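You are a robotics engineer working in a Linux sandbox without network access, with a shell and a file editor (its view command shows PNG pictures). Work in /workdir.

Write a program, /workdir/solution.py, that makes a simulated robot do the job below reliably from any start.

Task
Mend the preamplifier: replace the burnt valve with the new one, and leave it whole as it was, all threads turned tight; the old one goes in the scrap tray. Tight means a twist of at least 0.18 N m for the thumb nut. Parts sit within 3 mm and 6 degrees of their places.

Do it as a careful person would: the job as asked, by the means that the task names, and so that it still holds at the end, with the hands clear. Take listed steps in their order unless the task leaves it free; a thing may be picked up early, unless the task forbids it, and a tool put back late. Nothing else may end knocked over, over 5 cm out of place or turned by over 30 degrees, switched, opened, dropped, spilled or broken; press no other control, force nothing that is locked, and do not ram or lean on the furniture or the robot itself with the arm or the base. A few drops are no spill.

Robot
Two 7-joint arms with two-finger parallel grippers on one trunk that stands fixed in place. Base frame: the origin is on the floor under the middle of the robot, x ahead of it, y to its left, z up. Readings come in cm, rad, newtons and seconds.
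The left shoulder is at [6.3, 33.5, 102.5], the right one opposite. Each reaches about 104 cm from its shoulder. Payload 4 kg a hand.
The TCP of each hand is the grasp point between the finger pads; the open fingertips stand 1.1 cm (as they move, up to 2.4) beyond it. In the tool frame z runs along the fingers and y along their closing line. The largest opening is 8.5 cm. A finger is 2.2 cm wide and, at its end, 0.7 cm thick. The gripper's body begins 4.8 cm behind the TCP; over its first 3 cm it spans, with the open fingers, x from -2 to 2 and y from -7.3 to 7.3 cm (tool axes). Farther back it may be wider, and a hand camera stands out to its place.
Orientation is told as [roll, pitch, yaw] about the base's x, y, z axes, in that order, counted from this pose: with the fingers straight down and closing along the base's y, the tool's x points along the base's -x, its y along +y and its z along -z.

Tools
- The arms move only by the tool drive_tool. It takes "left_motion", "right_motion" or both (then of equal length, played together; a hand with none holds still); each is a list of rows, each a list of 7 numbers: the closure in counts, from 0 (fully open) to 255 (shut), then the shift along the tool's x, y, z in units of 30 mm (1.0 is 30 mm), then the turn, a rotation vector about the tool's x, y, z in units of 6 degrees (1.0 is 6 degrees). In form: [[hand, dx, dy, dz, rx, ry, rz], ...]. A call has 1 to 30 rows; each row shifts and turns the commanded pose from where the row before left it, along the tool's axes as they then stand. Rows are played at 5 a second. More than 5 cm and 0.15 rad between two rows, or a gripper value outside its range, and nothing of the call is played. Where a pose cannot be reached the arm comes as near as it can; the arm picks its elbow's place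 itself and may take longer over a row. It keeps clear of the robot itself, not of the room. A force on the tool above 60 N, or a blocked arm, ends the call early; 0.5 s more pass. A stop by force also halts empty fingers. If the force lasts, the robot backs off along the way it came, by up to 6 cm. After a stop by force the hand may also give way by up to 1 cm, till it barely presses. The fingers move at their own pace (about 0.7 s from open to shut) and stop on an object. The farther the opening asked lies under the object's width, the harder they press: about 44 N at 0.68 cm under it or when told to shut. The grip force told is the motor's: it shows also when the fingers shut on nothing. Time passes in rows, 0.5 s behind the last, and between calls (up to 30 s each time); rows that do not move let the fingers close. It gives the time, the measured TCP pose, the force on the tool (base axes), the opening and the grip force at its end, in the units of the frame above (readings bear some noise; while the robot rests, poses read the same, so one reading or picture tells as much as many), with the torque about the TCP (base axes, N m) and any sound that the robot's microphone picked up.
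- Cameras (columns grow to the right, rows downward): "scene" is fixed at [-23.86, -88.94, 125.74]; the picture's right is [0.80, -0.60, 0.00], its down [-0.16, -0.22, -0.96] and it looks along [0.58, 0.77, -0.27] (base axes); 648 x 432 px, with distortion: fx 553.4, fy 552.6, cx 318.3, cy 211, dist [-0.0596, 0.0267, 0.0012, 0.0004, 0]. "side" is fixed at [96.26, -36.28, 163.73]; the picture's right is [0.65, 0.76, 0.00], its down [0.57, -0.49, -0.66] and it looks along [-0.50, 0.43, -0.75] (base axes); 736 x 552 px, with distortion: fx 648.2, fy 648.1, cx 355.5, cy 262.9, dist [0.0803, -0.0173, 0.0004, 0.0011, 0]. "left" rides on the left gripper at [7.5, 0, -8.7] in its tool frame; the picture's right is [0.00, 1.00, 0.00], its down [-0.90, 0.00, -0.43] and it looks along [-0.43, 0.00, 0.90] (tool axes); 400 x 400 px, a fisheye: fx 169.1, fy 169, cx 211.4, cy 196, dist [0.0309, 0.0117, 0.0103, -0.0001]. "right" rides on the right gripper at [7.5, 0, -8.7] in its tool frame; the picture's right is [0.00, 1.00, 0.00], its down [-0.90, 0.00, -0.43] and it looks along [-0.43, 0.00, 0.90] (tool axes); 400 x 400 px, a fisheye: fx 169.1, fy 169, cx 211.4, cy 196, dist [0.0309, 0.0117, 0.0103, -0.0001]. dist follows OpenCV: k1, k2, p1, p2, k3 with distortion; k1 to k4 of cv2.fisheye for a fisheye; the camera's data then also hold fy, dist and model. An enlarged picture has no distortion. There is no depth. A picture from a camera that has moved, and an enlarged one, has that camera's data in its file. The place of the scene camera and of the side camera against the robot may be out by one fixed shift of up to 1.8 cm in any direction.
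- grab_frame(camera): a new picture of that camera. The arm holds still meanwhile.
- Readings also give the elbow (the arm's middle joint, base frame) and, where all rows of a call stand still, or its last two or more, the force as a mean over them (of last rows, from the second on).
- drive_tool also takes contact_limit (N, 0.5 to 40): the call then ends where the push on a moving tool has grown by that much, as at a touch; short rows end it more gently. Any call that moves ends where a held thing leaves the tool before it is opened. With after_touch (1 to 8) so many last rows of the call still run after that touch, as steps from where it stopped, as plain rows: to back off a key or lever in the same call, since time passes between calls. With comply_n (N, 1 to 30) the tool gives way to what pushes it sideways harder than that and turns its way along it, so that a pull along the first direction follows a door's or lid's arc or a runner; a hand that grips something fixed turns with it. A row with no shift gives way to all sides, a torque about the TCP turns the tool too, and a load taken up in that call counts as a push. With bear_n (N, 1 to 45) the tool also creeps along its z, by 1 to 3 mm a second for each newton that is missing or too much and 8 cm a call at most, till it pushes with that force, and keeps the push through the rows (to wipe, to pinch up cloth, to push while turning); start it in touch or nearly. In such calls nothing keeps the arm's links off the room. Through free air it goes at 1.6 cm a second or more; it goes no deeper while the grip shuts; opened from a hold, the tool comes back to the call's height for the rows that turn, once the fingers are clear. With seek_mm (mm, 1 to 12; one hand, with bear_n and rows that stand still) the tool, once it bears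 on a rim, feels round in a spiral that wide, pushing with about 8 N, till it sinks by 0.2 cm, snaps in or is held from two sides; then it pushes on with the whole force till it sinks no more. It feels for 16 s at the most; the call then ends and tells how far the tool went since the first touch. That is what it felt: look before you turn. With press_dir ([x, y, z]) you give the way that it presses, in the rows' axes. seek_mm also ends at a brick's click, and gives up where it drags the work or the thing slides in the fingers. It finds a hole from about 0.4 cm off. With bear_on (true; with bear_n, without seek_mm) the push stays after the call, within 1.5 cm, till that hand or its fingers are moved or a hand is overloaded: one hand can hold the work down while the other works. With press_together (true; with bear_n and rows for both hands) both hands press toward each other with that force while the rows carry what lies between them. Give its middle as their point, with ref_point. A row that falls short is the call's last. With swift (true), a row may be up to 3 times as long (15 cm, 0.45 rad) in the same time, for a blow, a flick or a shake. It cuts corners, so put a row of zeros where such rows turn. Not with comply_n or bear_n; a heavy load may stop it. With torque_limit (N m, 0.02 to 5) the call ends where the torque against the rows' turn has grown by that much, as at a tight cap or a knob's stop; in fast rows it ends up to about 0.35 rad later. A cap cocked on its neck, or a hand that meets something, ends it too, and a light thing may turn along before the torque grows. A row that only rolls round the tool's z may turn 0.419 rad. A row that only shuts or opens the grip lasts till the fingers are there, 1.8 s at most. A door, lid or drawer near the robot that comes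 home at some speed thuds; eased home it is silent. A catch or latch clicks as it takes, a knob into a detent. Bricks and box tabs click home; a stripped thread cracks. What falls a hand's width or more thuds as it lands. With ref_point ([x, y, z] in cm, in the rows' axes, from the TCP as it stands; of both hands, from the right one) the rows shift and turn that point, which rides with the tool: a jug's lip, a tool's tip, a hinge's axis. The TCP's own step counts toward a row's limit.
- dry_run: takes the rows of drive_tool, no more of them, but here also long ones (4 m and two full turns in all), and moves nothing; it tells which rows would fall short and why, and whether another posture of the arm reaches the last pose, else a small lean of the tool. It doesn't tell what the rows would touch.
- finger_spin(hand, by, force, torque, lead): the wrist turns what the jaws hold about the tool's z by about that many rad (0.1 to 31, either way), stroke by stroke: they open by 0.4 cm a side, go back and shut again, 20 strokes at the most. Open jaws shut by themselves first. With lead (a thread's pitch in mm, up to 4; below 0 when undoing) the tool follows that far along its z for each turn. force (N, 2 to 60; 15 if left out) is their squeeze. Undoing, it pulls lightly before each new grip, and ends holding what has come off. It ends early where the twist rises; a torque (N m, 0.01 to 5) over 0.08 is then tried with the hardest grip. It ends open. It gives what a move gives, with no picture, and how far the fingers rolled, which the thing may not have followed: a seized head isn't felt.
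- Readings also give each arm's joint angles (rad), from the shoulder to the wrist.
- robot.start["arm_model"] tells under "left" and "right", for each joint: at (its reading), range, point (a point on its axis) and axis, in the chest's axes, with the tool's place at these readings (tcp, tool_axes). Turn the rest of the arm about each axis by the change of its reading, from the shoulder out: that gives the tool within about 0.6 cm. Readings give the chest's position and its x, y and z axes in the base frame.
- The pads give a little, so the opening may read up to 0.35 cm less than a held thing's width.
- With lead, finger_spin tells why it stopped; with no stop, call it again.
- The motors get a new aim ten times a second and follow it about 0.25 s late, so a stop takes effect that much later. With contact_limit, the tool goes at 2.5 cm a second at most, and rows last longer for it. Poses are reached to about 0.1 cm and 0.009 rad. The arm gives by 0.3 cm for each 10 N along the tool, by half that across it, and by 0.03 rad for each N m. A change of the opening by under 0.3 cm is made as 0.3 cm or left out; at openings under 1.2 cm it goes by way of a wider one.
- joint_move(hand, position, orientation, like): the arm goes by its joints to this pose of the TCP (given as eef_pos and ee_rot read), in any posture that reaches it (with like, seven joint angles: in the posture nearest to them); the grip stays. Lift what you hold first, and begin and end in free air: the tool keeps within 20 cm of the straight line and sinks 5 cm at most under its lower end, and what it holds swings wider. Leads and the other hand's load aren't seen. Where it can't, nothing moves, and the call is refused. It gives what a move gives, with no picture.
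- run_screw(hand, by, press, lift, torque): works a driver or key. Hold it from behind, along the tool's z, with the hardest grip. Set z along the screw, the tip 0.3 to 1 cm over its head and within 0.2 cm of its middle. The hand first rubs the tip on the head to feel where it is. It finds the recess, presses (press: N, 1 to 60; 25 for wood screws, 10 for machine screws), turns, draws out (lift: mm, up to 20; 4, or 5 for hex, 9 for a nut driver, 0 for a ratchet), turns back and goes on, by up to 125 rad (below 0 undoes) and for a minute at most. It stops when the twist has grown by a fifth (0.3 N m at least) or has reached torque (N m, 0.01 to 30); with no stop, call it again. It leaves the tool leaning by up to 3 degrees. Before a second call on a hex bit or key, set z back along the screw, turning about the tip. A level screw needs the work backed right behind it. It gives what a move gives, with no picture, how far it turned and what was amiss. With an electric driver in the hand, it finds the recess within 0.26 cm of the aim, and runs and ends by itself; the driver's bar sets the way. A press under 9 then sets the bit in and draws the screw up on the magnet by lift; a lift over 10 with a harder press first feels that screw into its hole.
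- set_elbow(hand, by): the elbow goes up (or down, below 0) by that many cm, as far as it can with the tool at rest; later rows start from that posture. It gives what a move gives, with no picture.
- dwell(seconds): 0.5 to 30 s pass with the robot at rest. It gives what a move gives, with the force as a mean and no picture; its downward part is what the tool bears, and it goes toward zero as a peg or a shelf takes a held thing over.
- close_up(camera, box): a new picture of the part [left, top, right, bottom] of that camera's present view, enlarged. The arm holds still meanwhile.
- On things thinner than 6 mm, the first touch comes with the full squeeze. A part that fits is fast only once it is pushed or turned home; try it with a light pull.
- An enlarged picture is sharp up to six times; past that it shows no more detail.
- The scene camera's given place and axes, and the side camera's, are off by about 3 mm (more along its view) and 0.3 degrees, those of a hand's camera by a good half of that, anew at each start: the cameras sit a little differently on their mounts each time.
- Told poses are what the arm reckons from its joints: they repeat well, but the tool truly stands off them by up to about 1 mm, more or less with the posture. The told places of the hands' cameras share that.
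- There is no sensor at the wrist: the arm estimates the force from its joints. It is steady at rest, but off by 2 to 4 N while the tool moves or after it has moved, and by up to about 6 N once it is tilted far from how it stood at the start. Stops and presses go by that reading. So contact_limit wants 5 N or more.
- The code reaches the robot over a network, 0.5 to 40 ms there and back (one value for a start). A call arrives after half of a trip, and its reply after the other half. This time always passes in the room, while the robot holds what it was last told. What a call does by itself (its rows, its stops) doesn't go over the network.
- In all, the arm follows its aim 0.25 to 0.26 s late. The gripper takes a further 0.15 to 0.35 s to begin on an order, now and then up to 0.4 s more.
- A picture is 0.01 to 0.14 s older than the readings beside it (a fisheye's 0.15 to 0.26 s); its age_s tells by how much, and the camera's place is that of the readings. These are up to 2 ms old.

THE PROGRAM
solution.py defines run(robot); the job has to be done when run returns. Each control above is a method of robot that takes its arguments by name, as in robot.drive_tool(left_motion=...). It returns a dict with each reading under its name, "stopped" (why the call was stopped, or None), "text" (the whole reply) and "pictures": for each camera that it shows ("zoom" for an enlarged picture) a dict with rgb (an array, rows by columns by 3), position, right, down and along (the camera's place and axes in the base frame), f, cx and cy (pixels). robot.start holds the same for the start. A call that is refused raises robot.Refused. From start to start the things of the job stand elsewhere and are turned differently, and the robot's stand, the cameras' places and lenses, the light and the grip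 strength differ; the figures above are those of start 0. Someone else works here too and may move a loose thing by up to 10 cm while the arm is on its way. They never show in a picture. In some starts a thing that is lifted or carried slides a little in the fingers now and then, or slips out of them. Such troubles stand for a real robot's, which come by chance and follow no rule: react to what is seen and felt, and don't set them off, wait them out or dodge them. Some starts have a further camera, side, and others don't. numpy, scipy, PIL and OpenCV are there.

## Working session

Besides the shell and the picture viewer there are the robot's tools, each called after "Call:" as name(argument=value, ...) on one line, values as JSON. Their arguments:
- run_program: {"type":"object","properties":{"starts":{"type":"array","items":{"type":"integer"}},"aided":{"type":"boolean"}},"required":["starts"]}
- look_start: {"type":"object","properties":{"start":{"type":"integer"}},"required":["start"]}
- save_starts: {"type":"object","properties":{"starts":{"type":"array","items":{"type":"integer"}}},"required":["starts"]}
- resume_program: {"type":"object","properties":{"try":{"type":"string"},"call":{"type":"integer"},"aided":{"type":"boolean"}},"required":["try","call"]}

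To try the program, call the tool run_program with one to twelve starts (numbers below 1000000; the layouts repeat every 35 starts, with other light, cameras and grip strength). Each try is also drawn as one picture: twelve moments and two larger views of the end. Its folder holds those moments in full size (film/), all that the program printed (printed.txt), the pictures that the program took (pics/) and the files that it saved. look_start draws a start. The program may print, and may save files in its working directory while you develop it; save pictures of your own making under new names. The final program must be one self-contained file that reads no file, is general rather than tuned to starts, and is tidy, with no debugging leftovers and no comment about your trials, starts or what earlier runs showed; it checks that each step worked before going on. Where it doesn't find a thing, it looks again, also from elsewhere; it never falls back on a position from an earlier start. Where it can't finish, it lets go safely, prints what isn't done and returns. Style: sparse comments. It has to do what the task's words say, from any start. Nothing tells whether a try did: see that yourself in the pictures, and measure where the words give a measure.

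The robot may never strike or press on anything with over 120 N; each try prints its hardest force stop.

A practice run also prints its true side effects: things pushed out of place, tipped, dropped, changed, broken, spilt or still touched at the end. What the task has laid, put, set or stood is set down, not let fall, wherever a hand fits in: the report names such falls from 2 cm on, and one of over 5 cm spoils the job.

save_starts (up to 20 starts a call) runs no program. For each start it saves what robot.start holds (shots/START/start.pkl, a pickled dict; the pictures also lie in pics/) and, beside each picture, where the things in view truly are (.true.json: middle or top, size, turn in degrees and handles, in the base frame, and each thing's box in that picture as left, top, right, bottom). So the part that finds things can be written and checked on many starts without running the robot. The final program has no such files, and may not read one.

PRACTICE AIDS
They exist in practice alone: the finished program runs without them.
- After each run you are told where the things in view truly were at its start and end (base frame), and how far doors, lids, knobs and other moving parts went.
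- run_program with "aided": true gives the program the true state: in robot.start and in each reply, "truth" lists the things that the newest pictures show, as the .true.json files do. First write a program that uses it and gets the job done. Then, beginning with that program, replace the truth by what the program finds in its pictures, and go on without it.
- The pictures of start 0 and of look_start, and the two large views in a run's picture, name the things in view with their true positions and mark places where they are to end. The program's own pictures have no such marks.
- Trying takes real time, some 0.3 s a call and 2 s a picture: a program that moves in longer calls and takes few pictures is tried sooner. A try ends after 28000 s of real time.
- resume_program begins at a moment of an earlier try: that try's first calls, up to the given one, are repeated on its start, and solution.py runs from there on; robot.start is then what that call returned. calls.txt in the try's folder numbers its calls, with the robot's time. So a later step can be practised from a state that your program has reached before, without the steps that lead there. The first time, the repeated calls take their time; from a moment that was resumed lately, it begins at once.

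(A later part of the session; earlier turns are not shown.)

View /workdir/v/side_a.png

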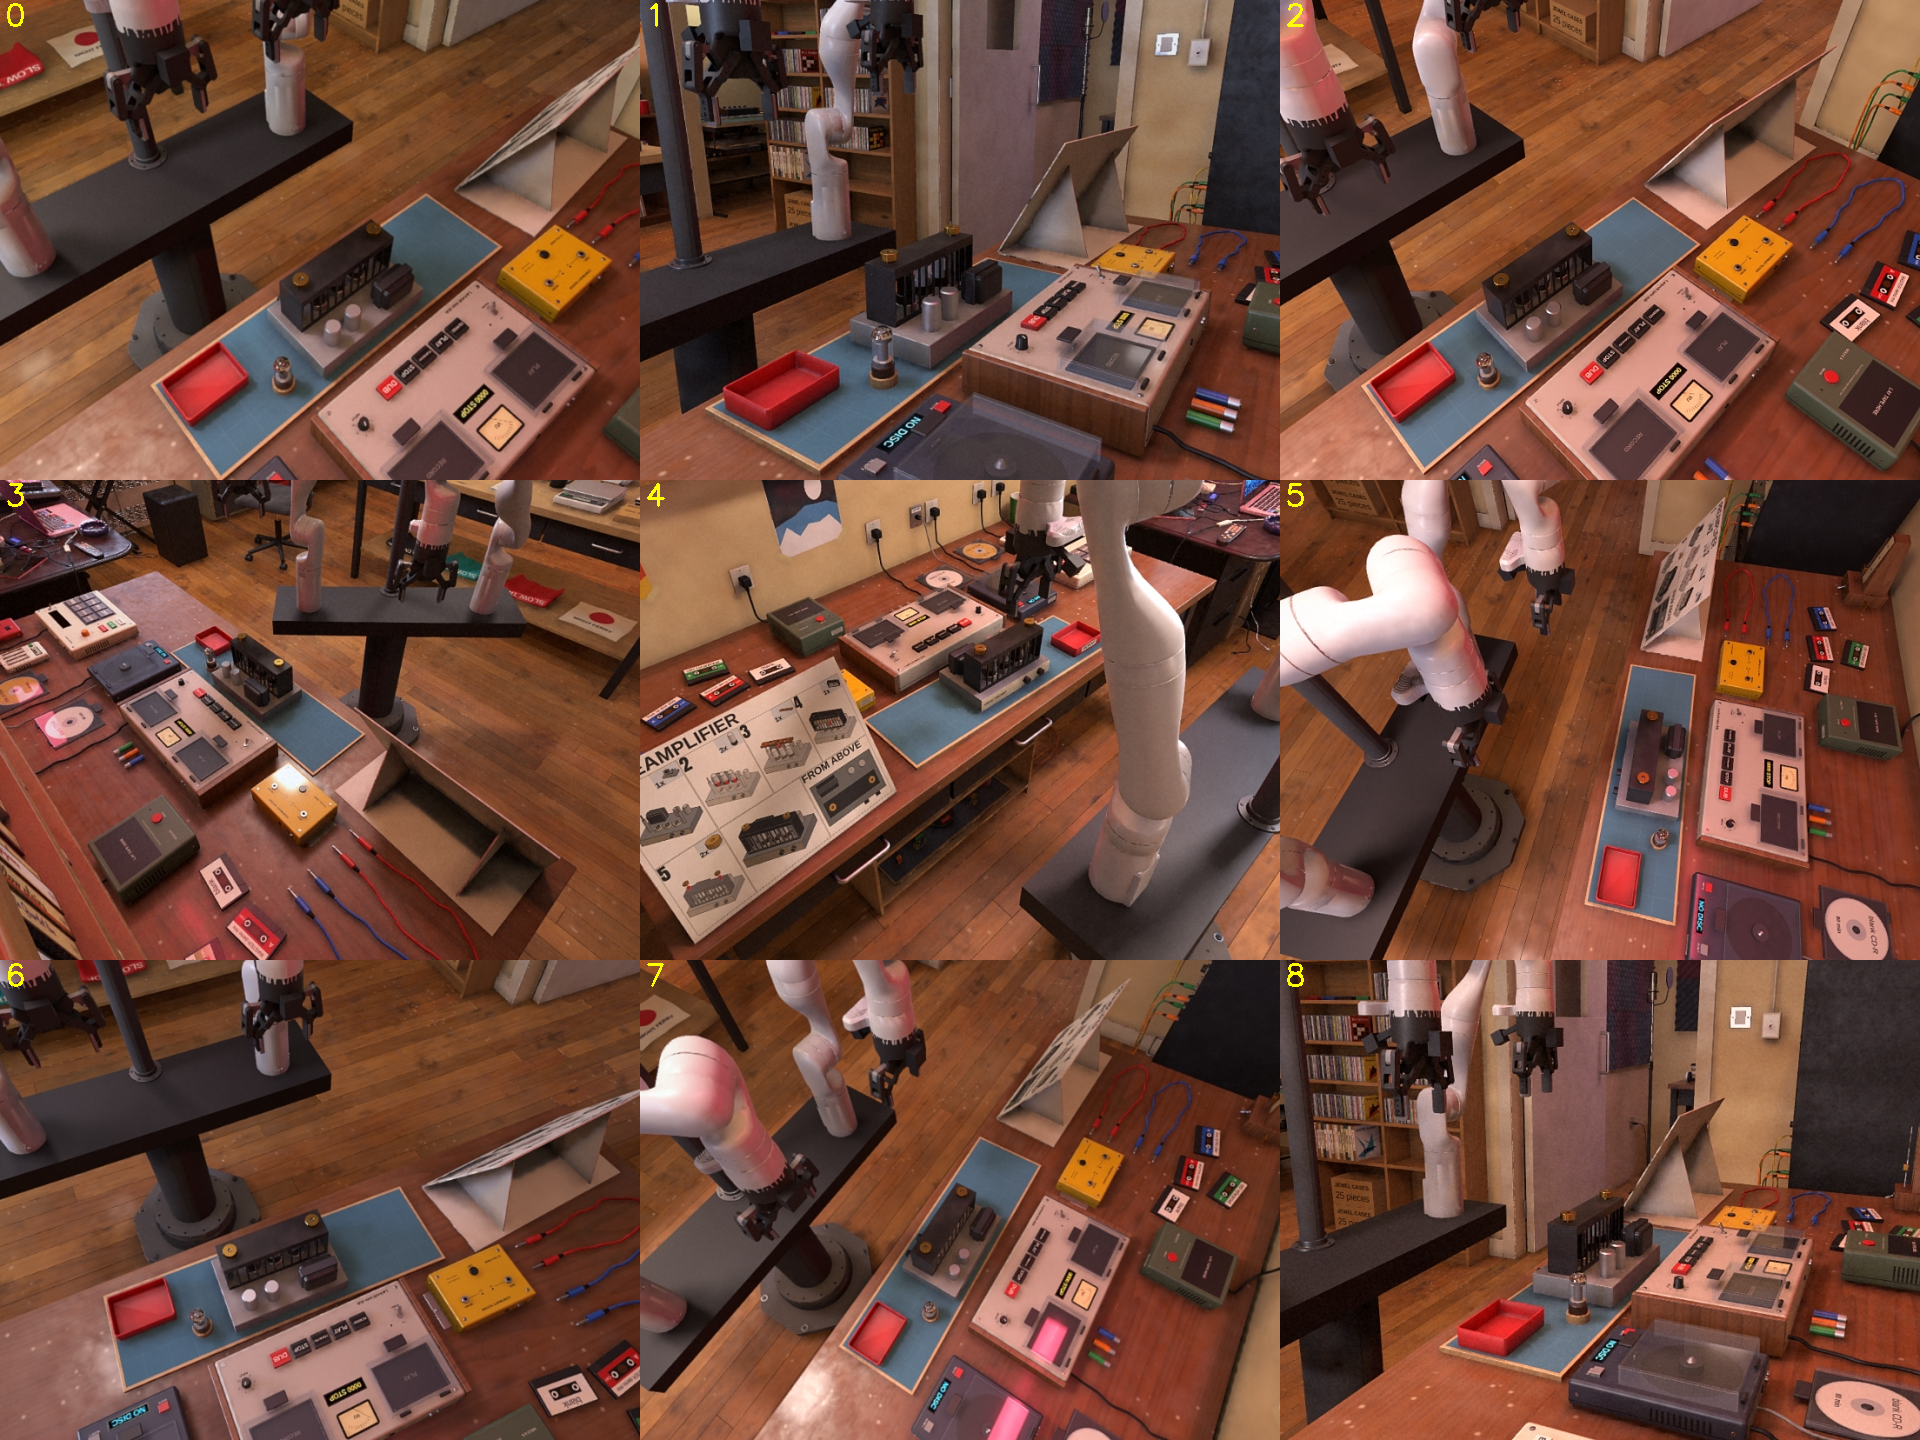

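```bash
cd /workdir; cat > solution.py <<'E'
import cv2, numpy as np
def save(n,p): cv2.imwrite(n+'.png',p['rgb'][...,::-1])
def run(robot):
    r=robot.close_up(camera='side',box=[0,200,310,540]); save('card',r['pictures']['zoom']); print(r['text']); print({k:(v if k!='rgb' else v.shape) for k,v in r['pictures']['zoom'].items()})
    r=robot.close_up(camera='side',box=[100,230,260,380]); save('card2',r['pictures']['zoom'])
    r=robot.close_up(camera='side',box=[330,130,550,280]); save('amp',r['pictures']['zoom'])
    r=robot.close_up(camera='scene',box=[240,190,420,360]); save('amp2',r['pictures']['zoom'])
    r=robot.close_up(camera='left',box=[150,150,270,270]); save('l',r['pictures']['zoom']);print({k:(v if k!='rgb' else v.shape) for k,v in r['pictures']['zoom'].items()})
    print([a for a in dir(robot)])
E
```

```text
(no output)
```

Call:
run_program(starts=[4], aided=true)

```text
start 4: the program ran to its end; ended at 0 s after 5 calls; force stops 0; side effects: none; picture: runs/004_start4/film.png
truly, at the start (base frame, cm): preamplifier chassis middle [57.0, 8.6, 84.1], turned -92.0 degrees; valve cage middle [55.1, 8.7, 85.4], turned -92.0 degrees; valve middle [55.3, 13.2, 85.0], turned -92.0 degrees; valve middle [55.1, 8.7, 85.0], turned -92.0 degrees; valve middle [60.9, -9.0, 80.9], turned -92.0 degrees; thumb nut middle [55.4, 16.9, 90.6], turned -92.0 degrees; thumb nut middle [54.8, 0.5, 90.6], turned -92.0 degrees; burnt valve middle [55.0, 4.2, 85.0], turned -92.0 degrees; scrap tray top [52.5, -18.4, 77.3], turned -92.0 degrees; scrap tray middle [52.5, -18.4, 78.4], turned -92.0 degrees; preamplifier service board middle [57.0, 8.6, 77.1], turned -92.0 degrees; cassette deck rewind button middle [74.5, 18.5, 82.6], slid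 to -0.0 (shut 0.0, open 0.2); cassette deck play button middle [74.5, 14.5, 82.6], slid to -0.0 (shut 0.0, open 0.2); cassette deck input knob middle [76.0, -4.5, 83.1], turned to 162.0 degrees (shut 0.0, open 270.0); disc writer write button middle [73.0, -18.7, 80.2], slid to -0.0 (shut 0.0, open 0.2); cassette deck power switch middle [75.9, 26.0, 83.5], turned to 0.0 degrees (shut 0.0, open 50.0)
truly, at the end (base frame, cm): preamplifier chassis middle [57.0, 8.6, 84.1], turned -92.0 degrees; valve cage middle [55.1, 8.7, 85.4], turned -92.0 degrees; valve middle [55.3, 13.2, 85.0], turned -92.0 degrees; valve middle [55.1, 8.7, 85.0], turned -92.0 degrees; valve middle [60.9, -9.0, 80.9], turned -92.0 degrees; thumb nut middle [55.4, 16.9, 90.6], turned -92.0 degrees; thumb nut middle [54.8, 0.5, 90.6], turned -92.0 degrees; burnt valve middle [55.0, 4.2, 85.0], turned -92.0 degrees; scrap tray top [52.5, -18.4, 77.3], turned -92.0 degrees; scrap tray middle [52.5, -18.4, 78.4], turned -92.0 degrees; preamplifier service board middle [57.0, 8.6, 77.1], turned -92.0 degrees; cassette deck rewind button middle [74.5, 18.5, 82.6], slid to -0.0 (shut 0.0, open 0.2); cassette deck play button middle [74.5, 14.5, 82.6], slid to -0.0 (shut 0.0, open 0.2); cassette deck input knob middle [76.0, -4.5, 83.1], turned to 162.0 degrees (shut 0.0, open 270.0); disc writer write button middle [73.0, -18.7, 80.2], slid to -0.0 (shut 0.0, open 0.2); cassette deck power switch middle [75.9, 26.0, 83.5], turned to 0.0 degrees (shut 0.0, open 50.0)
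truly, parts that move: cassette deck rewind button slides from 0 (shut) to 2 (open) mm: -0 at the start, -0 to -0 on the way, -0 at the end; cassette deck play button slides from 0 (shut) to 2 (open) mm: -0 at the start, -0 to -0 on the way, -0 at the end; cassette deck input knob turns from 0 (shut) to 270 (open) degrees: 162 at the start, 162 to 162 on the way, 162 at the end; disc writer write button slides from 0 (shut) to 2 (open) mm: -0 at the start, -0 to -0 on the way, -0 at the end; cassette deck power switch turns from 0 (shut) to 50 (open) degrees: 0 at the start, 0 to 0 on the way, 0 at the end
1.64 times; it has an f, cx and cy of its own
{'position': array([ -9.87,  90.87, 161.11]), 'right': array([-0.6938, -0.7202,  0.    ]), 'down': array([-0.4821,  0.4644, -0.7429]), 'along': array([ 0.535 , -0.5154, -0.6694]), 'f': 1007.8, 'cx': 628.8, 'cy': 103.0, 'age_s': 0.084, 'rgb': (550, 736, 3)}
{'position': array([ 34.03,  19.74, 119.06]), 'right': array([ 0.0011,  1.    , -0.0026]), 'down': array([9.018e-01, 2.000e-04, 4.321e-01]), 'along': array([ 0.4321, -0.0028, -0.9018]), 'f': 509.7, 'cx': 204.8, 'cy': 150.1, 'age_s': 0.177, 'rgb': (400, 400, 3)}
['Refused', '__class__', '__delattr__', '__dict__', '__dir__', '__doc__', '__eq__', '__firstlineno__', '__format__', '__ge__', '__getattr__', '__getattribute__', '__getstate__', '__gt__', '__hash__', '__init__', '__init_subclass__', '__le__', '__lt__', '__module__', '__ne__', '__new__', '__reduce__', '__reduce_ex__', '__repr__', '__setattr__', '__sizeof__', '__static_attributes__', '__str__', '__subclasshook__', '__weakref__', '_answer', '_n', 'start']
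```

```bash
cd /workdir; ls -R runs/004_start4; cat runs/004_start4/calls.txt
```

```text
runs/004_start4:
amp.png
amp2.png
calls.txt
card.png
card2.png
film
film.png
l.png
pics
printed.txt
solution.py

runs/004_start4/film:
00_0s.png
01_0s.png
02_0s.png
03_0s.png
04_0s.png
05_0s.png
06_0s.png
07_0s.png
08_0s.png
09_0s.png
10_0s.png
11_0s.png

runs/004_start4/pics:
000_left.json
000_left.png
000_right.json
000_right.png
000_scene.json
000_scene.png
000_side.json
000_side.png
001_zoom.json
001_zoom.png
002_zoom.json
002_zoom.png
003_zoom.json
003_zoom.png
004_zoom.json
004_zoom.png
005_zoom.json
005_zoom.png
1 0.0 s close_up
2 0.1 s close_up
3 0.1 s close_up
4 0.2 s close_up
5 0.2 s close_up
```

View /workdir/runs/004_start4/card.png

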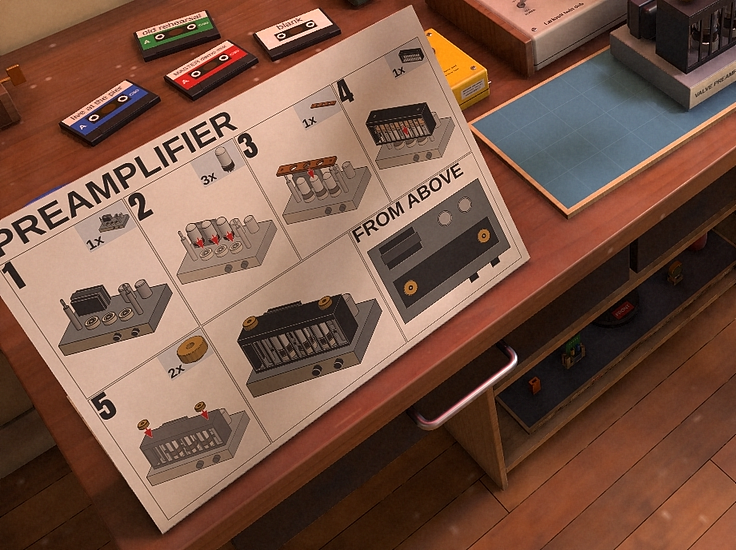

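View /workdir/runs/004_start4/card2.png

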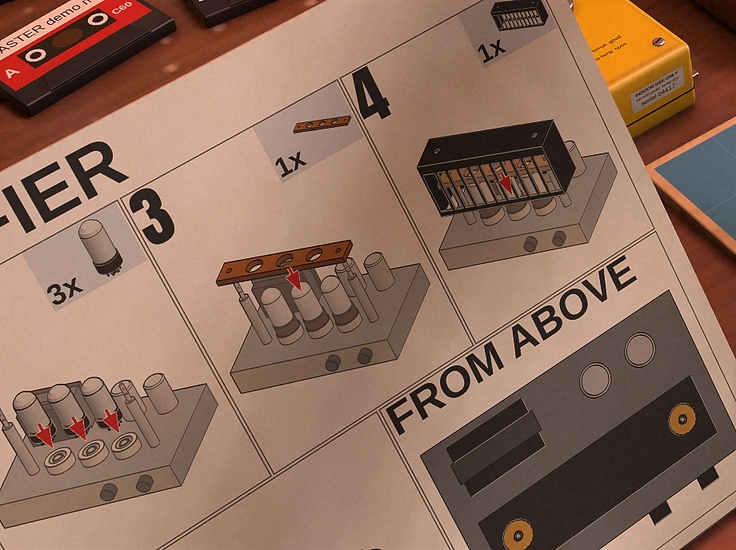

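View /workdir/runs/004_start4/amp.png

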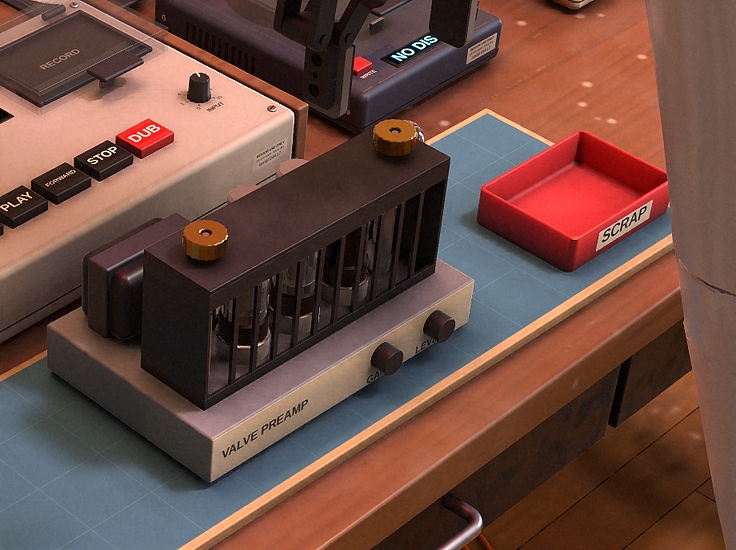

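View /workdir/runs/004_start4/amp2.png

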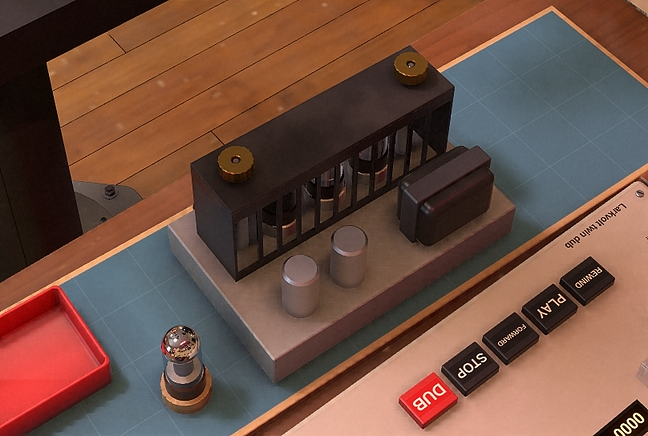

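```bash
cd /workdir; mkdir -p dev; cat > dev/base0.py <<'E'
import numpy as np, cv2, pickle, time
from scipy.spatial.transform import Rotation as Rot
DOWN = np.diag([-1., 1., -1.])
def axes(rpy): return Rot.from_euler('xyz', rpy).as_matrix() @ DOWN
def yawR(a): return axes([0,0,a])
class X:
    def __init__(s, robot):
        s.r=robot; s.last=robot.start; s.grip={'left':0,'right':0}; s.truth=robot.start.get('truth'); s.n=0
    def call(s,name,show=False,**k):
        r=getattr(s.r,name)(**k)
        if 'left_eef_pos' in r: s.last=r
        if 'truth' in r: s.truth=r['truth']
        h=k.get('hand') or ('left' if 'left_motion' in k else 'right')
        if show: print('>>',name,{a:b for a,b in k.items() if 'motion' not in a},'\n   ',' | '.join(l for l in r['text'].split('\n') if not l.startswith(('chest','head',{'left':'right_','right':'left_'}[h]))), 'STOP',r.get('stopped'))
        return r
    def pose(s,h): return np.array(s.last[h+'_eef_pos']), axes(s.last[h+'_ee_rot'])
    def move(s,h,p=None,R=None,grip=None,step=3.0,hold=0,show=False,**k):
        p0,R0=s.pose(h)
        p=p0 if p is None else np.array(p,float); R=R0 if R is None else R
        if grip is not None: s.grip[h]=grip
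        rv=Rot.from_matrix(R0.T@R).as_rotvec()
        n=int(max(1,np.ceil(np.linalg.norm(p-p0)/step),np.ceil(np.linalg.norm(rv)/0.14)))
        rows=[]
        for i in range(n):
            Ri=R0@Rot.from_rotvec(rv*i/n).as_matrix()
            rows.append([s.grip[h],*(Ri.T@(p-p0)/n/3).tolist(),*(np.degrees(rv)/n/6).tolist()])
        rows+=[[s.grip[h],0,0,0,0,0,0]]*hold
        while rows:
            r=s.call('drive_tool',show,**{h+'_motion':rows[:30]},**k); rows=rows[30:]
            if r['stopped']: print('stopped',r['stopped']); break
        return r
    def jaws(s,h,g,show=False):
        s.grip[h]=g
        return s.call('drive_tool',show,**{h+'_motion':[[g,0,0,0,0,0,0]]})
    def thing(s,name):
        return [t for t in s.truth if t['name']==name and 'centre' in t]
    def zoom(s,cam,pt,half,name):
        if cam in('left','right'):
            p,R=s.pose(cam); c=p+R@[7.5,0,-8.7]; A=np.array([R@[0,1,0],R@[-.9026,0,-.4305],R@[-.4305,0,.9026]]); P=s.r.start['pictures'].get(cam) or dict(f=169.1,cx=211.4,cy=196)
            d=A@(np.array(pt)-c); th=np.arctan2(np.hypot(*d[:2]),d[2]); uv=d[:2]/np.hypot(*d[:2])*th*P['f']+[P['cx'],P['cy']]
        else:
            P=s.cams[cam]; d=np.array([P['right'],P['down'],P['along']])@(np.array(pt)-P['position']); uv=d[:2]/d[2]*P['f']+[P['cx'],P['cy']]
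        r=s.call('close_up',camera=cam,box=[int(uv[0]-half),int(uv[1]-half),int(uv[0]+half),int(uv[1]+half)])
        z=r['pictures']['zoom']; cv2.imwrite(name+'.png',z['rgb'][...,::-1]); pickle.dump(z,open(name+'.pkl','wb')); return z
E
cat > dev/e1.py <<'E'
def run(robot):
    x=X(robot); h='right'
    print(x.truth)
    x.move('left',[35,35,118],yawR(0))
    nut=np.array([54.9,-3.6,90.6])
    r=x.move(h,nut+[0,0,8],yawR(0),show=True); print(r.keys(), list(r['pictures']))
    x.zoom(h,nut,30,'nut1')
    x.zoom(h,nut,80,'nut1w')
    x.move(h,nut+[0,0,1.9],yawR(0),grip=130,show=True)
    x.zoom(h,nut,35,'nut2')
    x.jaws(h,255,show=True)
    x.zoom(h,nut,35,'nut3')
    for i in range(3):
        r=x.call('finger_spin',True,hand=h,by=-6.28,force=30,lead=-1.0)
        x.zoom(h,nut,35,'nut4_%d'%i); print(x.thing('thumb nut'))
E
cat dev/base0.py dev/e1.py > solution.py
```

```text
(no output)
```

Call:
run_program(starts=[0], aided=true)

```text
start 0: the program ran to its end; ended at 122 s after 14 calls; force stops 0; side effects: none; picture: runs/005_start0/film.png
truly, at the start (base frame, cm): preamplifier chassis middle [56.8, 4.6, 84.1], turned -90.0 degrees; valve cage middle [54.9, 4.6, 85.4], turned -90.0 degrees; valve middle [54.9, 9.1, 85.0], turned -90.0 degrees; valve middle [54.9, 4.6, 85.0], turned -90.0 degrees; valve middle [61.3, -12.9, 80.9], turned -90.0 degrees; thumb nut middle [54.9, 12.8, 90.6], turned -90.0 degrees; thumb nut middle [54.9, -3.6, 90.6], turned -90.0 degrees; burnt valve middle [54.9, 0.1, 85.0], turned -90.0 degrees; scrap tray top [53.3, -22.6, 77.3], turned -90.0 degrees; scrap tray middle [53.3, -22.6, 78.4], turned -90.0 degrees
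truly, at the end (base frame, cm): preamplifier chassis middle [56.8, 4.6, 84.1], turned -90.0 degrees; valve cage middle [54.9, 4.6, 85.4], turned -90.0 degrees; valve middle [54.9, 9.1, 85.0], turned -90.0 degrees; valve middle [54.9, 4.6, 85.0], turned -90.0 degrees; valve middle [61.3, -12.9, 80.9], turned -90.0 degrees; thumb nut middle [54.9, 12.8, 90.6], turned -90.0 degrees; thumb nut middle [54.9, -3.6, 90.9], turned -92.0 degrees; burnt valve middle [54.9, 0.1, 85.0], turned -90.0 degrees; scrap tray top [53.3, -22.6, 77.3], turned -90.0 degrees; preamplifier service board middle [56.8, 4.6, 77.1], turned -90.0 degrees; cassette deck dub button middle [74.5, -2.5, 82.6], slid to -0.0 (shut 0.0, open 0.2); cassette deck stop button middle [74.5, 1.5, 82.6], slid to -0.0 (shut 0.0, open 0.2); cassette deck forward button middle [74.5, 5.5, 82.6], slid to -0.0 (shut 0.0, open 0.2); cassette deck input knob middle [76.0, -9.5, 83.1], turned to 162.0 degrees (shut 0.0, open 270.0); scrap tray middle [53.3, -22.6, 78.4], turned -90.0 degrees; cassette deck play button middle [74.5, 9.5, 82.6], slid to -0.0 (shut 0.0, open 0.2)
truly, parts that move: cassette deck dub button slides from 0 (shut) to 2 (open) mm: -0 at the start, -0 to -0 on the way, -0 at the end; cassette deck stop button slides from 0 (shut) to 2 (open) mm: -0 at the start, -0 to -0 on the way, -0 at the end; cassette deck input knob turns from 0 (shut) to 270 (open) degrees: 162 at the start, 162 to 162 on the way, 162 at the end; cassette deck forward button slides from 0 (shut) to 2 (open) mm: -0 at the start, -0 to -0 on the way, -0 at the end; cassette deck play button slides from 0 (shut) to 2 (open) mm: -0 at the start, -0 to -0 on the way, -0 at the end
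right_gripper_width: 2.6 | right_grip_force: 43.7 | right_joint angles: [0.48, 0.714, -0.11, 1.213, 0.072, 1.216, 2.559] | right_elbow: [30.6, -20.81, 134.31] | right joints allow a turn about the tool's z of: [6.283, -1.047] STOP None
>> finger_spin {'hand': 'right', 'by': -6.28, 'force': 30, 'lead': -1.0} 
    time_s: 46.4 | right_eef_pos: [54.9, -3.64, 92.72] | right_ee_rot: [0.007, 0.0, 0.001] | right_force: [-0.6, -0.8, -0.9] | right_mean force: [-0.57, -0.78, -0.88] | right_ft_torque: [0.12, -0.11, -0.18] | right_gripper_width: 3.88 | right_grip_force: 0.1 | right_joint angles: [0.293, 0.764, -0.489, 1.197, 0.342, 1.255, 2.375] | right_elbow: [33.8, -25.2, 133.1] | fingers rolled: -6.283 | strokes: 3 STOP None
[{'name': 'thumb nut', 'centre': [54.9, 12.8, 90.6], 'size': [2.6, 2.6, 1.6], 'yaw': -90.0, 'tilt': 0, 'foot_top_z': [89.8, 91.4]}, {'name': 'thumb nut', 'centre': [54.9, -3.6, 90.7], 'size': [2.6, 2.6, 1.6], 'yaw': -90.0, 'tilt': 0, 'foot_top_z': [89.9, 91.5]}]
>> finger_spin {'hand': 'right', 'by': -6.28, 'force': 30, 'lead': -1.0} 
    time_s: 84.8 | right_eef_pos: [54.98, -3.66, 92.87] | right_ee_rot: [0.007, 0.002, 0.006] | right_force: [1.1, 1.3, -1.8] | right_mean force: [0.91, 1.18, -1.66] | right_ft_torque: [-0.22, 0.11, -0.11] | right_gripper_width: 3.88 | right_grip_force: 0.0 | right_joint angles: [0.25, 0.787, -0.588, 1.187, 0.415, 1.281, 2.334] | right_elbow: [34.79, -26.29, 132.48] | fingers rolled: -6.283 | strokes: 3 STOP None
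[{'name': 'thumb nut', 'centre': [54.9, 12.8, 90.6], 'size': [2.6, 2.6, 1.6], 'yaw': -90.0, 'tilt': 0, 'foot_top_z': [89.8, 91.4]}, {'name': 'thumb nut', 'centre': [54.9, -3.6, 90.8], 'size': [2.6, 2.6, 1.6], 'yaw': -90.0, 'tilt': 0, 'foot_top_z': [90.0, 91.6]}]
>> finger_spin {'hand': 'right', 'by': -6.28, 'force': 30, 'lead': -1.0} 
    time_s: 122.5 | right_eef_pos: [54.96, -3.63, 93.04] | right_ee_rot: [0.002, 0.009, -0.004] | right_force: [0.8, -0.3, -1.6] | right_mean force: [0.72, -0.23, -1.54] | right_ft_torque: [-0.05, 0.2, -0.15] | right_gripper_width: 3.88 | right_grip_force: 0.0 | right_joint angles: [0.234, 0.803, -0.637, 1.173, 0.452, 1.307, 2.302] | right_elbow: [35.3, -26.69, 132.01] | fingers rolled: -6.283 | strokes: 3 STOP None
[{'name': 'thumb nut', 'centre': [54.9, 12.8, 90.6], 'size': [2.6, 2.6, 1.6], 'yaw': -90.0, 'tilt': 0, 'foot_top_z': [89.8, 91.4]}, {'name': 'thumb nut', 'centre': [54.9, -3.6, 90.9], 'size': [2.6, 2.6, 1.6], 'yaw': -92.0, 'tilt': 0, 'foot_top_z': [90.1, 91.7]}]
```

```bash
cd /workdir; cut -c1-900 runs/005_start0/printed.txt | sed -n 2,9p; cat > dev/mont.py <<'E'
import sys,cv2,numpy as np
# usage: mont.py out cols size files...
out,cols,size=sys.argv[1],int(sys.argv[2]),int(sys.argv[3]); ims=[]
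for f in sys.argv[4:]:
    im=cv2.imread(f); s=size/max(im.shape[:2]); im=cv2.resize(im,None,fx=s,fy=s,interpolation=cv2.INTER_CUBIC if s>1 else cv2.INTER_AREA)
    cv2.putText(im,f.split('/')[-1][:-4],(3,14),0,.5,(0,255,255),1); ims.append(im)
H=max(i.shape[0] for i in ims); W=max(i.shape[1] for i in ims)
rows=-(-len(ims)//cols); M=np.zeros((H*rows,W*cols,3),np.uint8)
for k,im in enumerate(ims): M[k//cols*H:k//cols*H+im.shape[0],k%cols*W:k%cols*W+im.shape[1]]=im
cv2.imwrite(out,M)
E
python3 dev/mont.py v/m.png 3 400 runs/005_start0/nut{1,1w,2,3,4_0,4_2}.png; cat runs/005_start0/calls.txt; ls runs/005_start0/pics | head -30
```

```text
>> drive_tool {} 
    time_s: 5.3 | right_eef_pos: [55.0, -3.61, 98.54] | right_ee_rot: [-0.002, 0.003, -0.003] | right_force: [-0.8, -1.6, -0.3] | right_ft_torque: [0.12, -0.22, -0.06] | right_gripper_width: 8.53 | right_grip_force: 0.0 | right_joint angles: [0.473, 0.684, -0.136, 1.075, 0.086, 1.393, 2.545] | right_elbow: [29.91, -21.41, 135.1] | right joints allow a turn about the tool's z of: [6.283, -0.698] STOP None
dict_keys(['stopped', 'text', 'time_s', 'left_eef_pos', 'left_ee_rot', 'left_force', 'left_ft_torque', 'left_gripper_width', 'left_grip_force', 'left_joint angles', 'left_elbow', 'right_eef_pos', 'right_ee_rot', 'right_force', 'right_ft_torque', 'right_gripper_width', 'right_grip_force', 'right_joint angles', 'right_elbow', "right joints allow a turn about the tool's z of", 'chest position', 'chest axes', 'truth', 'pictures']) []
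>> drive_tool {} 
    time_s: 7.0 | right_eef_pos: [54.82, -3.66, 92.56] | right_ee_rot: [0.003, 0.0, 0.005] | right_force: [1.1, -0.2, -1.0] | right_ft_torque: [-0.15, 0.22, -0.3] | right_gripper_width: 4.15 | right_grip_force: 0.0 | right_joint angles: [0.48, 0.714, -0.11, 1.211, 0.073, 1.216, 2.557] | right_elbow: [30.69, -20.79, 134.31] | right joints allow a turn about the tool's z of: [6.283, -1.047] STOP None
>> drive_tool {} 
    time_s: 8.4 | right_eef_pos: [54.82, -3.64, 92.58] | right_ee_rot: [0.005, 0.0, 0.005] | right_force: [1.2, 0.0, -1.2] | right_mean force: [1.2, -0.13, -1.05] | right_ft_torque: [-0.15, 0.2, -0.26] | right_gripper_width: 2.6 | right_grip_force: 43.7 | right_joint angles: [0.48, 0.714, -0.11, 1.213, 0.072, 1.216, 2.559] | right_elbow: [30.6, -20.81, 134.31] | right joints allow a turn about the tool's z of: [6.283, -1.047] STOP None
>> finger_spin {'hand': 'right', 'by': -6.28, 'force': 30, 'lead': -1.0} 
1 3.0 s drive_tool
2 5.3 s drive_tool
3 5.3 s close_up
4 5.4 s close_up
5 7.0 s drive_tool
6 7.0 s close_up
7 8.4 s drive_tool
8 8.4 s close_up
9 46.4 s finger_spin
10 46.4 s close_up
11 84.8 s finger_spin
12 84.9 s close_up
13 122.5 s finger_spin
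14 122.5 s close_up
000_left.json
000_left.png
000_right.json
000_right.png
000_scene.json
000_scene.png
000_side.json
000_side.png
004_zoom.json
004_zoom.png
005_zoom.json
005_zoom.png
007_zoom.json
007_zoom.png
009_zoom.json
009_zoom.png
012_zoom.json
012_zoom.png
015_zoom.json
015_zoom.png
018_zoom.json
018_zoom.png
```

View /workdir/v/m.png

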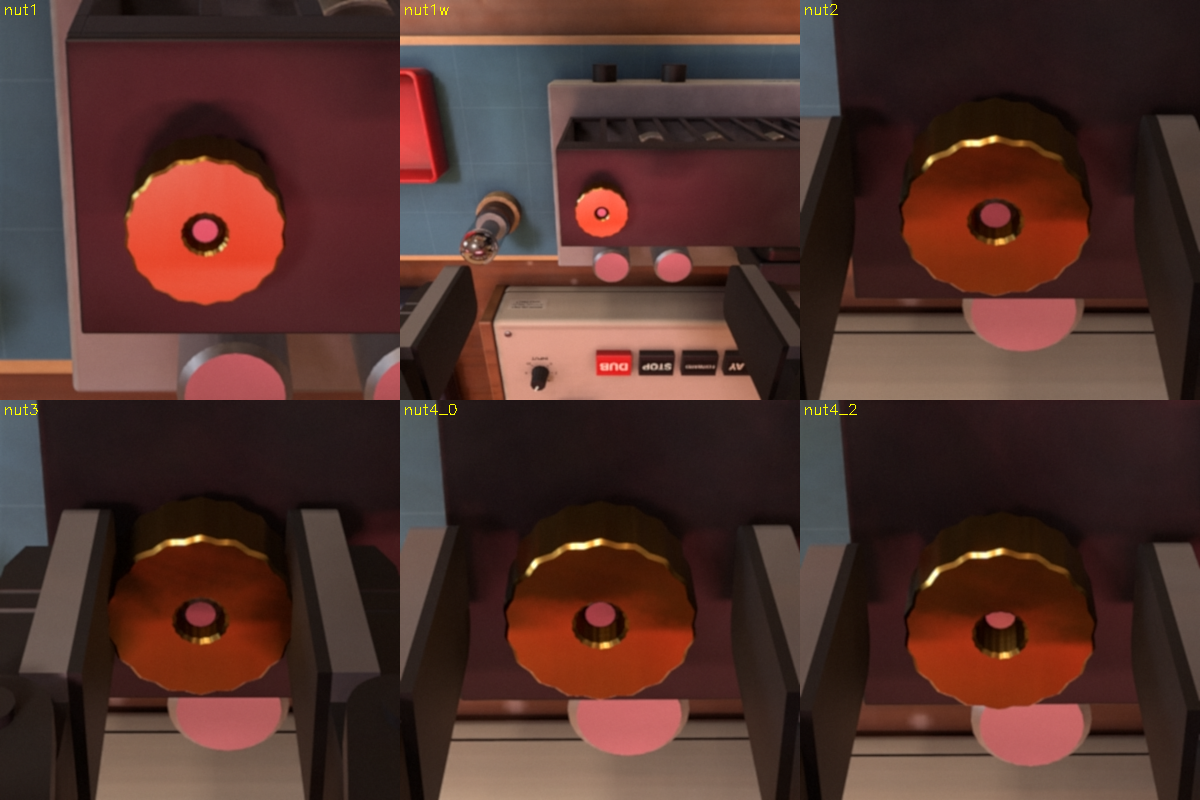

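```bash
cd /workdir; cat > dev/e1.py <<'E'
def run(robot):
    x=X(robot); h='right'
    nut=np.array([54.9,-3.6,90.6])
    for i in range(6):
        r=x.call('finger_spin',True,hand=h,by=-31,force=20,lead=-1.0)
        x.zoom(h,nut,35,'nut4_%d'%i); print(x.thing('thumb nut')[-1]); print({k:v for k,v in r.items() if not k.startswith(('left','right','truth','text','pict'))})
        if r[h+'_grip_force']>3: break
E
cat dev/base0.py dev/e1.py > solution.py
```

```text
(no output)
```

Call:
resume_program(try="runs/005_start0", call=14, aided=true)

```text
start 0: the program ran to its end; ended at 229 s after 4 calls; force stops 0; side effects: valve nut1 is still touched; picture: runs/006_start0/film.png
truly, at the start (base frame, cm): preamplifier chassis middle [56.8, 4.6, 84.1], turned -90.0 degrees; valve cage middle [54.9, 4.6, 85.4], turned -90.0 degrees; valve middle [54.9, 9.1, 85.0], turned -90.0 degrees; valve middle [54.9, 4.6, 85.0], turned -90.0 degrees; valve middle [61.3, -12.9, 80.9], turned -90.0 degrees; thumb nut middle [54.9, 12.8, 90.6], turned -90.0 degrees; thumb nut middle [54.9, -3.6, 90.6], turned -90.0 degrees; burnt valve middle [54.9, 0.1, 85.0], turned -90.0 degrees; scrap tray top [53.3, -22.6, 77.3], turned -90.0 degrees; scrap tray middle [53.3, -22.6, 78.4], turned -90.0 degrees
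truly, at the end (base frame, cm): preamplifier chassis middle [56.8, 4.6, 84.1], turned -90.0 degrees; valve cage middle [54.9, 4.6, 85.4], turned -90.0 degrees; valve middle [54.9, 9.1, 85.0], turned -90.0 degrees; valve middle [54.9, 4.6, 85.0], turned -90.0 degrees; valve middle [61.3, -12.9, 80.9], turned -90.0 degrees; thumb nut middle [55.0, 12.8, 90.6], turned -90.0 degrees; thumb nut middle [55.0, -3.6, 91.7], turned -65.0 degrees; burnt valve middle [54.9, 0.1, 85.0], turned -90.0 degrees; scrap tray top [53.3, -22.6, 77.3], turned -90.0 degrees; preamplifier service board middle [56.8, 4.6, 77.1], turned -90.0 degrees; cassette deck dub button middle [74.5, -2.5, 82.6], slid to -0.0 (shut 0.0, open 0.2); cassette deck stop button middle [74.5, 1.5, 82.6], slid to -0.0 (shut 0.0, open 0.2); cassette deck forward button middle [74.5, 5.5, 82.6], slid to -0.0 (shut 0.0, open 0.2); cassette deck input knob middle [76.0, -9.5, 83.1], turned to 162.0 degrees (shut 0.0, open 270.0); scrap tray middle [53.3, -22.6, 78.4], turned -90.0 degrees; cassette deck play button middle [74.5, 9.5, 82.6], slid to -0.0 (shut 0.0, open 0.2)
truly, parts that move: cassette deck dub button slides from 0 (shut) to 2 (open) mm: -0 at the start, -0 to -0 on the way, -0 at the end; cassette deck stop button slides from 0 (shut) to 2 (open) mm: -0 at the start, -0 to -0 on the way, -0 at the end; cassette deck input knob turns from 0 (shut) to 270 (open) degrees: 162 at the start, 162 to 162 on the way, 162 at the end; cassette deck forward button slides from 0 (shut) to 2 (open) mm: -0 at the start, -0 to -0 on the way, -0 at the end; cassette deck play button slides from 0 (shut) to 2 (open) mm: -0 at the start, -0 to -0 on the way, -0 at the end
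>> finger_spin {'hand': 'right', 'by': -31, 'force': 20, 'lead': -1.0} 
    time_s: 192.8 | right_eef_pos: [54.92, -3.61, 93.3] | right_ee_rot: [-0.011, 0.004, 0.518] | right_force: [0.3, -1.6, -0.5] | right_mean force: [0.4, -1.51, -0.6] | right_ft_torque: [0.03, 0.03, -0.08] | right_gripper_width: 3.88 | right_grip_force: 0.1 | right_joint angles: [0.185, 0.84, -0.784, 1.169, 0.576, 1.353, 2.744] | right_elbow: [36.61, -28.0, 130.89] | fingers rolled: -13.09 | strokes: 5 STOP None
{'name': 'thumb nut', 'centre': [54.9, -3.6, 91.2], 'size': [2.6, 2.6, 1.6], 'yaw': -63.0, 'tilt': 0, 'foot_top_z': [90.4, 92.0]}
{'stopped': None, 'time_s': 192.8, 'chest position': [-0.0, -0.01, 102.47], 'chest axes': [[1.0, 0.0, 0.0], [0.0, 1.0, 0.0], [0.0, 0.0, 1.0]], 'fingers rolled': -13.09, 'strokes': 5}
>> finger_spin {'hand': 'right', 'by': -31, 'force': 20, 'lead': -1.0} 
    time_s: 228.5 | right_eef_pos: [54.98, -3.65, 93.94] | right_ee_rot: [-0.007, 0.002, 0.52] | right_force: [1.4, 1.0, 0.3] | right_ft_torque: [-0.23, 0.16, -0.21] | right_gripper_width: 2.6 | right_grip_force: 43.8 | right_joint angles: [0.18, 0.834, -0.794, 1.159, 0.576, 1.367, 2.749] | right_elbow: [36.5, -28.19, 131.09] | fingers rolled: -6.283 | strokes: 3 | stopped: it has come off its thread and is still held STOP it has come off its thread and is still held
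{'name': 'thumb nut', 'centre': [55.0, -3.6, 91.7], 'size': [2.6, 2.6, 1.6], 'yaw': -65.0, 'tilt': 0, 'foot_top_z': [90.9, 92.5]}
{'stopped': 'it has come off its thread and is still held', 'time_s': 228.5, 'chest position': [-0.0, -0.01, 102.47], 'chest axes': [[1.0, 0.0, 0.0], [0.0, 1.0, 0.0], [0.0, 0.0, 1.0]], 'fingers rolled': -6.283, 'strokes': 3}
```

```bash
cd /workdir; cat > dev/e1.py <<'E'
def run(robot):
    x=X(robot); h='right'; x.grip[h]=255
    p,R=x.pose(h)
    x.move(h,p+[0,0,3],show=True,step=1)
    x.zoom(h,p+[0,0,-1],35,'a_off')
    x.move(h,[51.5,-12.5,97],yawR(0))
    x.move(h,[51.5,-12.5,81.5],yawR(0))
    x.move(h,[51.5,-12.5,79],yawR(0),contact_limit=5,step=.3,show=True)
    x.jaws(h,140,show=True); print(x.thing('thumb nut'))
    x.move(h,[51.5,-12.5,90],yawR(0))
    x.zoom(h,[51.5,-12.5,78],30,'b_parked')
    x.move(h,[50,-8,100],yawR(0))
    x.zoom(h,[54.9,-3.6,90],30,'c_stud')
    x.move(h,[45,-25,110],yawR(0))
    h='left'
    nut=np.array([54.9,12.8,90.6])
    x.move(h,nut+[0,0,8],yawR(0),grip=130)
    x.move(h,nut+[0,0,1.6],yawR(0),show=True)
    x.jaws(h,255)
    x.zoom(h,nut,35,'d_nut')
    for i in range(8):
        r=x.call('finger_spin',True,hand=h,by=-31,force=20,lead=-1.0); print(x.thing('thumb nut'))
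        if r['stopped']: break
    p,R=x.pose(h)
    x.move(h,p+[0,0,3],step=1)
    x.move(h,[63,22,97],yawR(0))
    x.move(h,[63,22,81.5],yawR(0))
    x.move(h,[63,22,79],yawR(0),contact_limit=5,step=.3,show=True)
    x.jaws(h,140); print(x.thing('thumb nut'))
    x.move(h,[63,22,98],yawR(0))
    x.move(h,[54.9,4.6,98],yawR(np.pi/2),grip=0)
    x.zoom(h,[54.9,4.6,89],100,'e_cage')
    x.move(h,[54.9,4.6,89.5],yawR(np.pi/2),show=True)
    x.jaws(h,255,show=True)
    x.zoom(h,[54.9,12.8,89.8],50,'f_cage')
    x.move(h,[54.9,4.6,92],step=.5,show=True)
    x.move(h,[54.9,4.6,102],step=1,show=True,hold=3); print(x.thing('valve cage'))
    x.zoom(h,[54.9,8,96],100,'g_cage')
    x.call('grab_frame',camera='side');x.call('grab_frame',camera='scene')
    x.move(h,[51,28,102],yawR(np.pi/2))
    x.move(h,[51,28,87],yawR(np.pi/2))
    x.move(h,[51,28,84],yawR(np.pi/2),contact_limit=6,step=.3,show=True)
    x.jaws(h,0); print(x.thing('valve cage'))
    x.move(h,[51,28,102])
    x.move(h,[54.9,4.6,102],yawR(0))
    x.zoom(h,[54.9,4.6,88],100,'h_bar');x.zoom(h,[54.9,4.6,88],30,'h_bar2');x.zoom(h,[54.9,0.1,88],30,'h_bar3');x.zoom(h,[54.9,-3.6,88],30,'h_bar4')
    print(x.truth)
E
cat dev/base0.py dev/e1.py > solution.py
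```

```text
(no output)
```

Call:
resume_program(try="runs/006_start0", call=18, aided=true)

```text
start 0: the program crashed; ended at 457 s after 27 calls; force stops 0; side effects: none; picture: runs/007_start0/film.png
truly, at the start (base frame, cm): preamplifier chassis middle [56.8, 4.6, 84.1], turned -90.0 degrees; valve cage middle [54.9, 4.6, 85.4], turned -90.0 degrees; valve middle [54.9, 9.1, 85.0], turned -90.0 degrees; valve middle [54.9, 4.6, 85.0], turned -90.0 degrees; valve middle [61.3, -12.9, 80.9], turned -90.0 degrees; thumb nut middle [54.9, 12.8, 90.6], turned -90.0 degrees; thumb nut middle [54.9, -3.6, 90.6], turned -90.0 degrees; burnt valve middle [54.9, 0.1, 85.0], turned -90.0 degrees; scrap tray top [53.3, -22.6, 77.3], turned -90.0 degrees; scrap tray middle [53.3, -22.6, 78.4], turned -90.0 degrees
truly, at the end (base frame, cm): preamplifier chassis middle [56.8, 4.6, 84.1], turned -90.0 degrees; valve cage middle [54.9, 4.6, 85.4], turned -90.0 degrees; valve middle [54.9, 9.1, 85.0], turned -90.0 degrees; valve middle [54.9, 4.6, 85.0], turned -90.0 degrees; valve middle [61.3, -12.9, 80.9], turned -90.0 degrees; thumb nut middle [60.2, 18.1, 77.9], turned 43.0 degrees; thumb nut middle [51.5, -12.4, 77.7], turned -95.0 degrees; burnt valve middle [54.9, 0.1, 85.0], turned -90.0 degrees; scrap tray top [53.3, -22.6, 77.3], turned -90.0 degrees; cassette deck power switch middle [75.9, 21.0, 83.5], turned to 0.0 degrees (shut 0.0, open 50.0); cassette deck rewind button middle [74.5, 13.5, 82.6], slid to -0.0 (shut 0.0, open 0.2); cassette deck play button middle [74.5, 9.5, 82.6], slid to -0.0 (shut 0.0, open 0.2); cassette deck forward button middle [74.5, 5.5, 82.6], slid to -0.0 (shut 0.0, open 0.2); preamplifier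 service board middle [56.8, 4.6, 77.1], turned -90.0 degrees; cassette deck stop button middle [74.5, 1.5, 82.6], slid to -0.0 (shut 0.0, open 0.2); cable tester test button middle [74.2, 39.5, 80.7], slid to -0.0 (shut 0.0, open 0.2)
truly, parts that move: cassette deck dub button slides from 0 (shut) to 2 (open) mm: -0 at the start, -0 to -0 on the way, -0 at the end; cassette deck stop button slides from 0 (shut) to 2 (open) mm: -0 at the start, -0 to -0 on the way, -0 at the end; cassette deck forward button slides from 0 (shut) to 2 (open) mm: -0 at the start, -0 to -0 on the way, -0 at the end; cassette deck input knob turns from 0 (shut) to 270 (open) degrees: 162 at the start, 162 to 162 on the way, 162 at the end; cassette deck play button slides from 0 (shut) to 2 (open) mm: -0 at the start, -0 to -0 on the way, -0 at the end; disc writer write button slides from 0 (shut) to 2 (open) mm: -0 at the start, -0 to -0 on the way, -0 at the end; battery drawer slides from 0 (shut) to 336 (open) mm: 0 at the start, 0 to 0 on the way, 0 at the end; disc writer verify button slides from 0 (shut) to 2 (open) mm: -0 at the start, -0 to -0 on the way, -0 at the end
umb nut', 'centre': [54.9, 12.8, 91.7], 'size': [2.6, 2.6, 1.6], 'yaw': 18.0, 'tilt': 1, 'foot_top_z': [90.9, 92.6]}, {'name': 'thumb nut', 'centre': [51.5, -12.4, 77.7], 'size': [2.6, 2.6, 1.6], 'yaw': -95.0, 'tilt': 0, 'foot_top_z': [76.9, 78.5]}]
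>> drive_tool {'contact_limit': 5} 
    time_s: 452.9 | left_eef_pos: [59.43, 18.39, 95.06] | left_ee_rot: [-0.016, -0.014, -0.558] | left_force: [0.3, -0.1, -1.0] | left_ft_torque: [0.05, 0.04, 0.03] | left_gripper_width: 2.6 | left_grip_force: 43.7 | left_joint angles: [3.058, -0.7, 2.576, 1.267, 0.353, 1.264, -3.06] | left_elbow: [32.89, 33.49, 134.91] | left hand out of reach, approached as far as the arm can: row 4 (row 4: joint 1, 7 at its end (1 is at the shoulder); short by 0.3 cm and 0.017 rad) | left joints allow a turn about the tool's z of: [6.283, 0.0] STOP None
>> drive_tool {'contact_limit': 5} 
    time_s: 454.2 | left_eef_pos: [59.65, 18.77, 94.23] | left_ee_rot: [-0.024, -0.012, -0.534] | left_force: [-0.7, 0.8, -1.3] | left_ft_torque: [-0.27, -0.16, -0.03] | left_gripper_width: 2.6 | left_grip_force: 44.0 | left_joint angles: [3.06, -0.707, 2.602, 1.274, 0.333, 1.244, -3.06] | left_elbow: [33.12, 33.5, 134.7] | left hand out of reach, approached as far as the arm can: row 4 (row 4: joint 1, 7 at its end (1 is at the shoulder); short by 0.4 cm and 0.017 rad) | left joints allow a turn about the tool's z of: [6.283, 0.0] STOP None
[{'name': 'thumb nut', 'centre': [60.2, 18.1, 77.9], 'size': [2.6, 2.6, 1.6], 'yaw': 43.0, 'tilt': 42, 'foot_top_z': [76.2, 79.7]}, {'name': 'thumb nut', 'centre': [51.5, -12.4, 77.7], 'size': [2.6, 2.6, 1.6], 'yaw': -95.0, 'tilt': 0, 'foot_top_z': [76.9, 78.5]}]
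Traceback (most recent call last):
  File "solution.py", line 76, in run
    x.zoom(h,[54.9,4.6,89],100,'e_cage')
    ~~~~~~^^^^^^^^^^^^^^^^^^^^^^^^^^^^^^
  File "solution.py", line 43, in zoom
    r=s.call('close_up',camera=cam,box=[int(uv[0]-half),int(uv[1]-half),int(uv[0]+half),int(uv[1]+half)])
  File "solution.py", line 10, in call
    r=getattr(s.r,name)(**k)
Refused: -5 is not a number from 0 to 400
```

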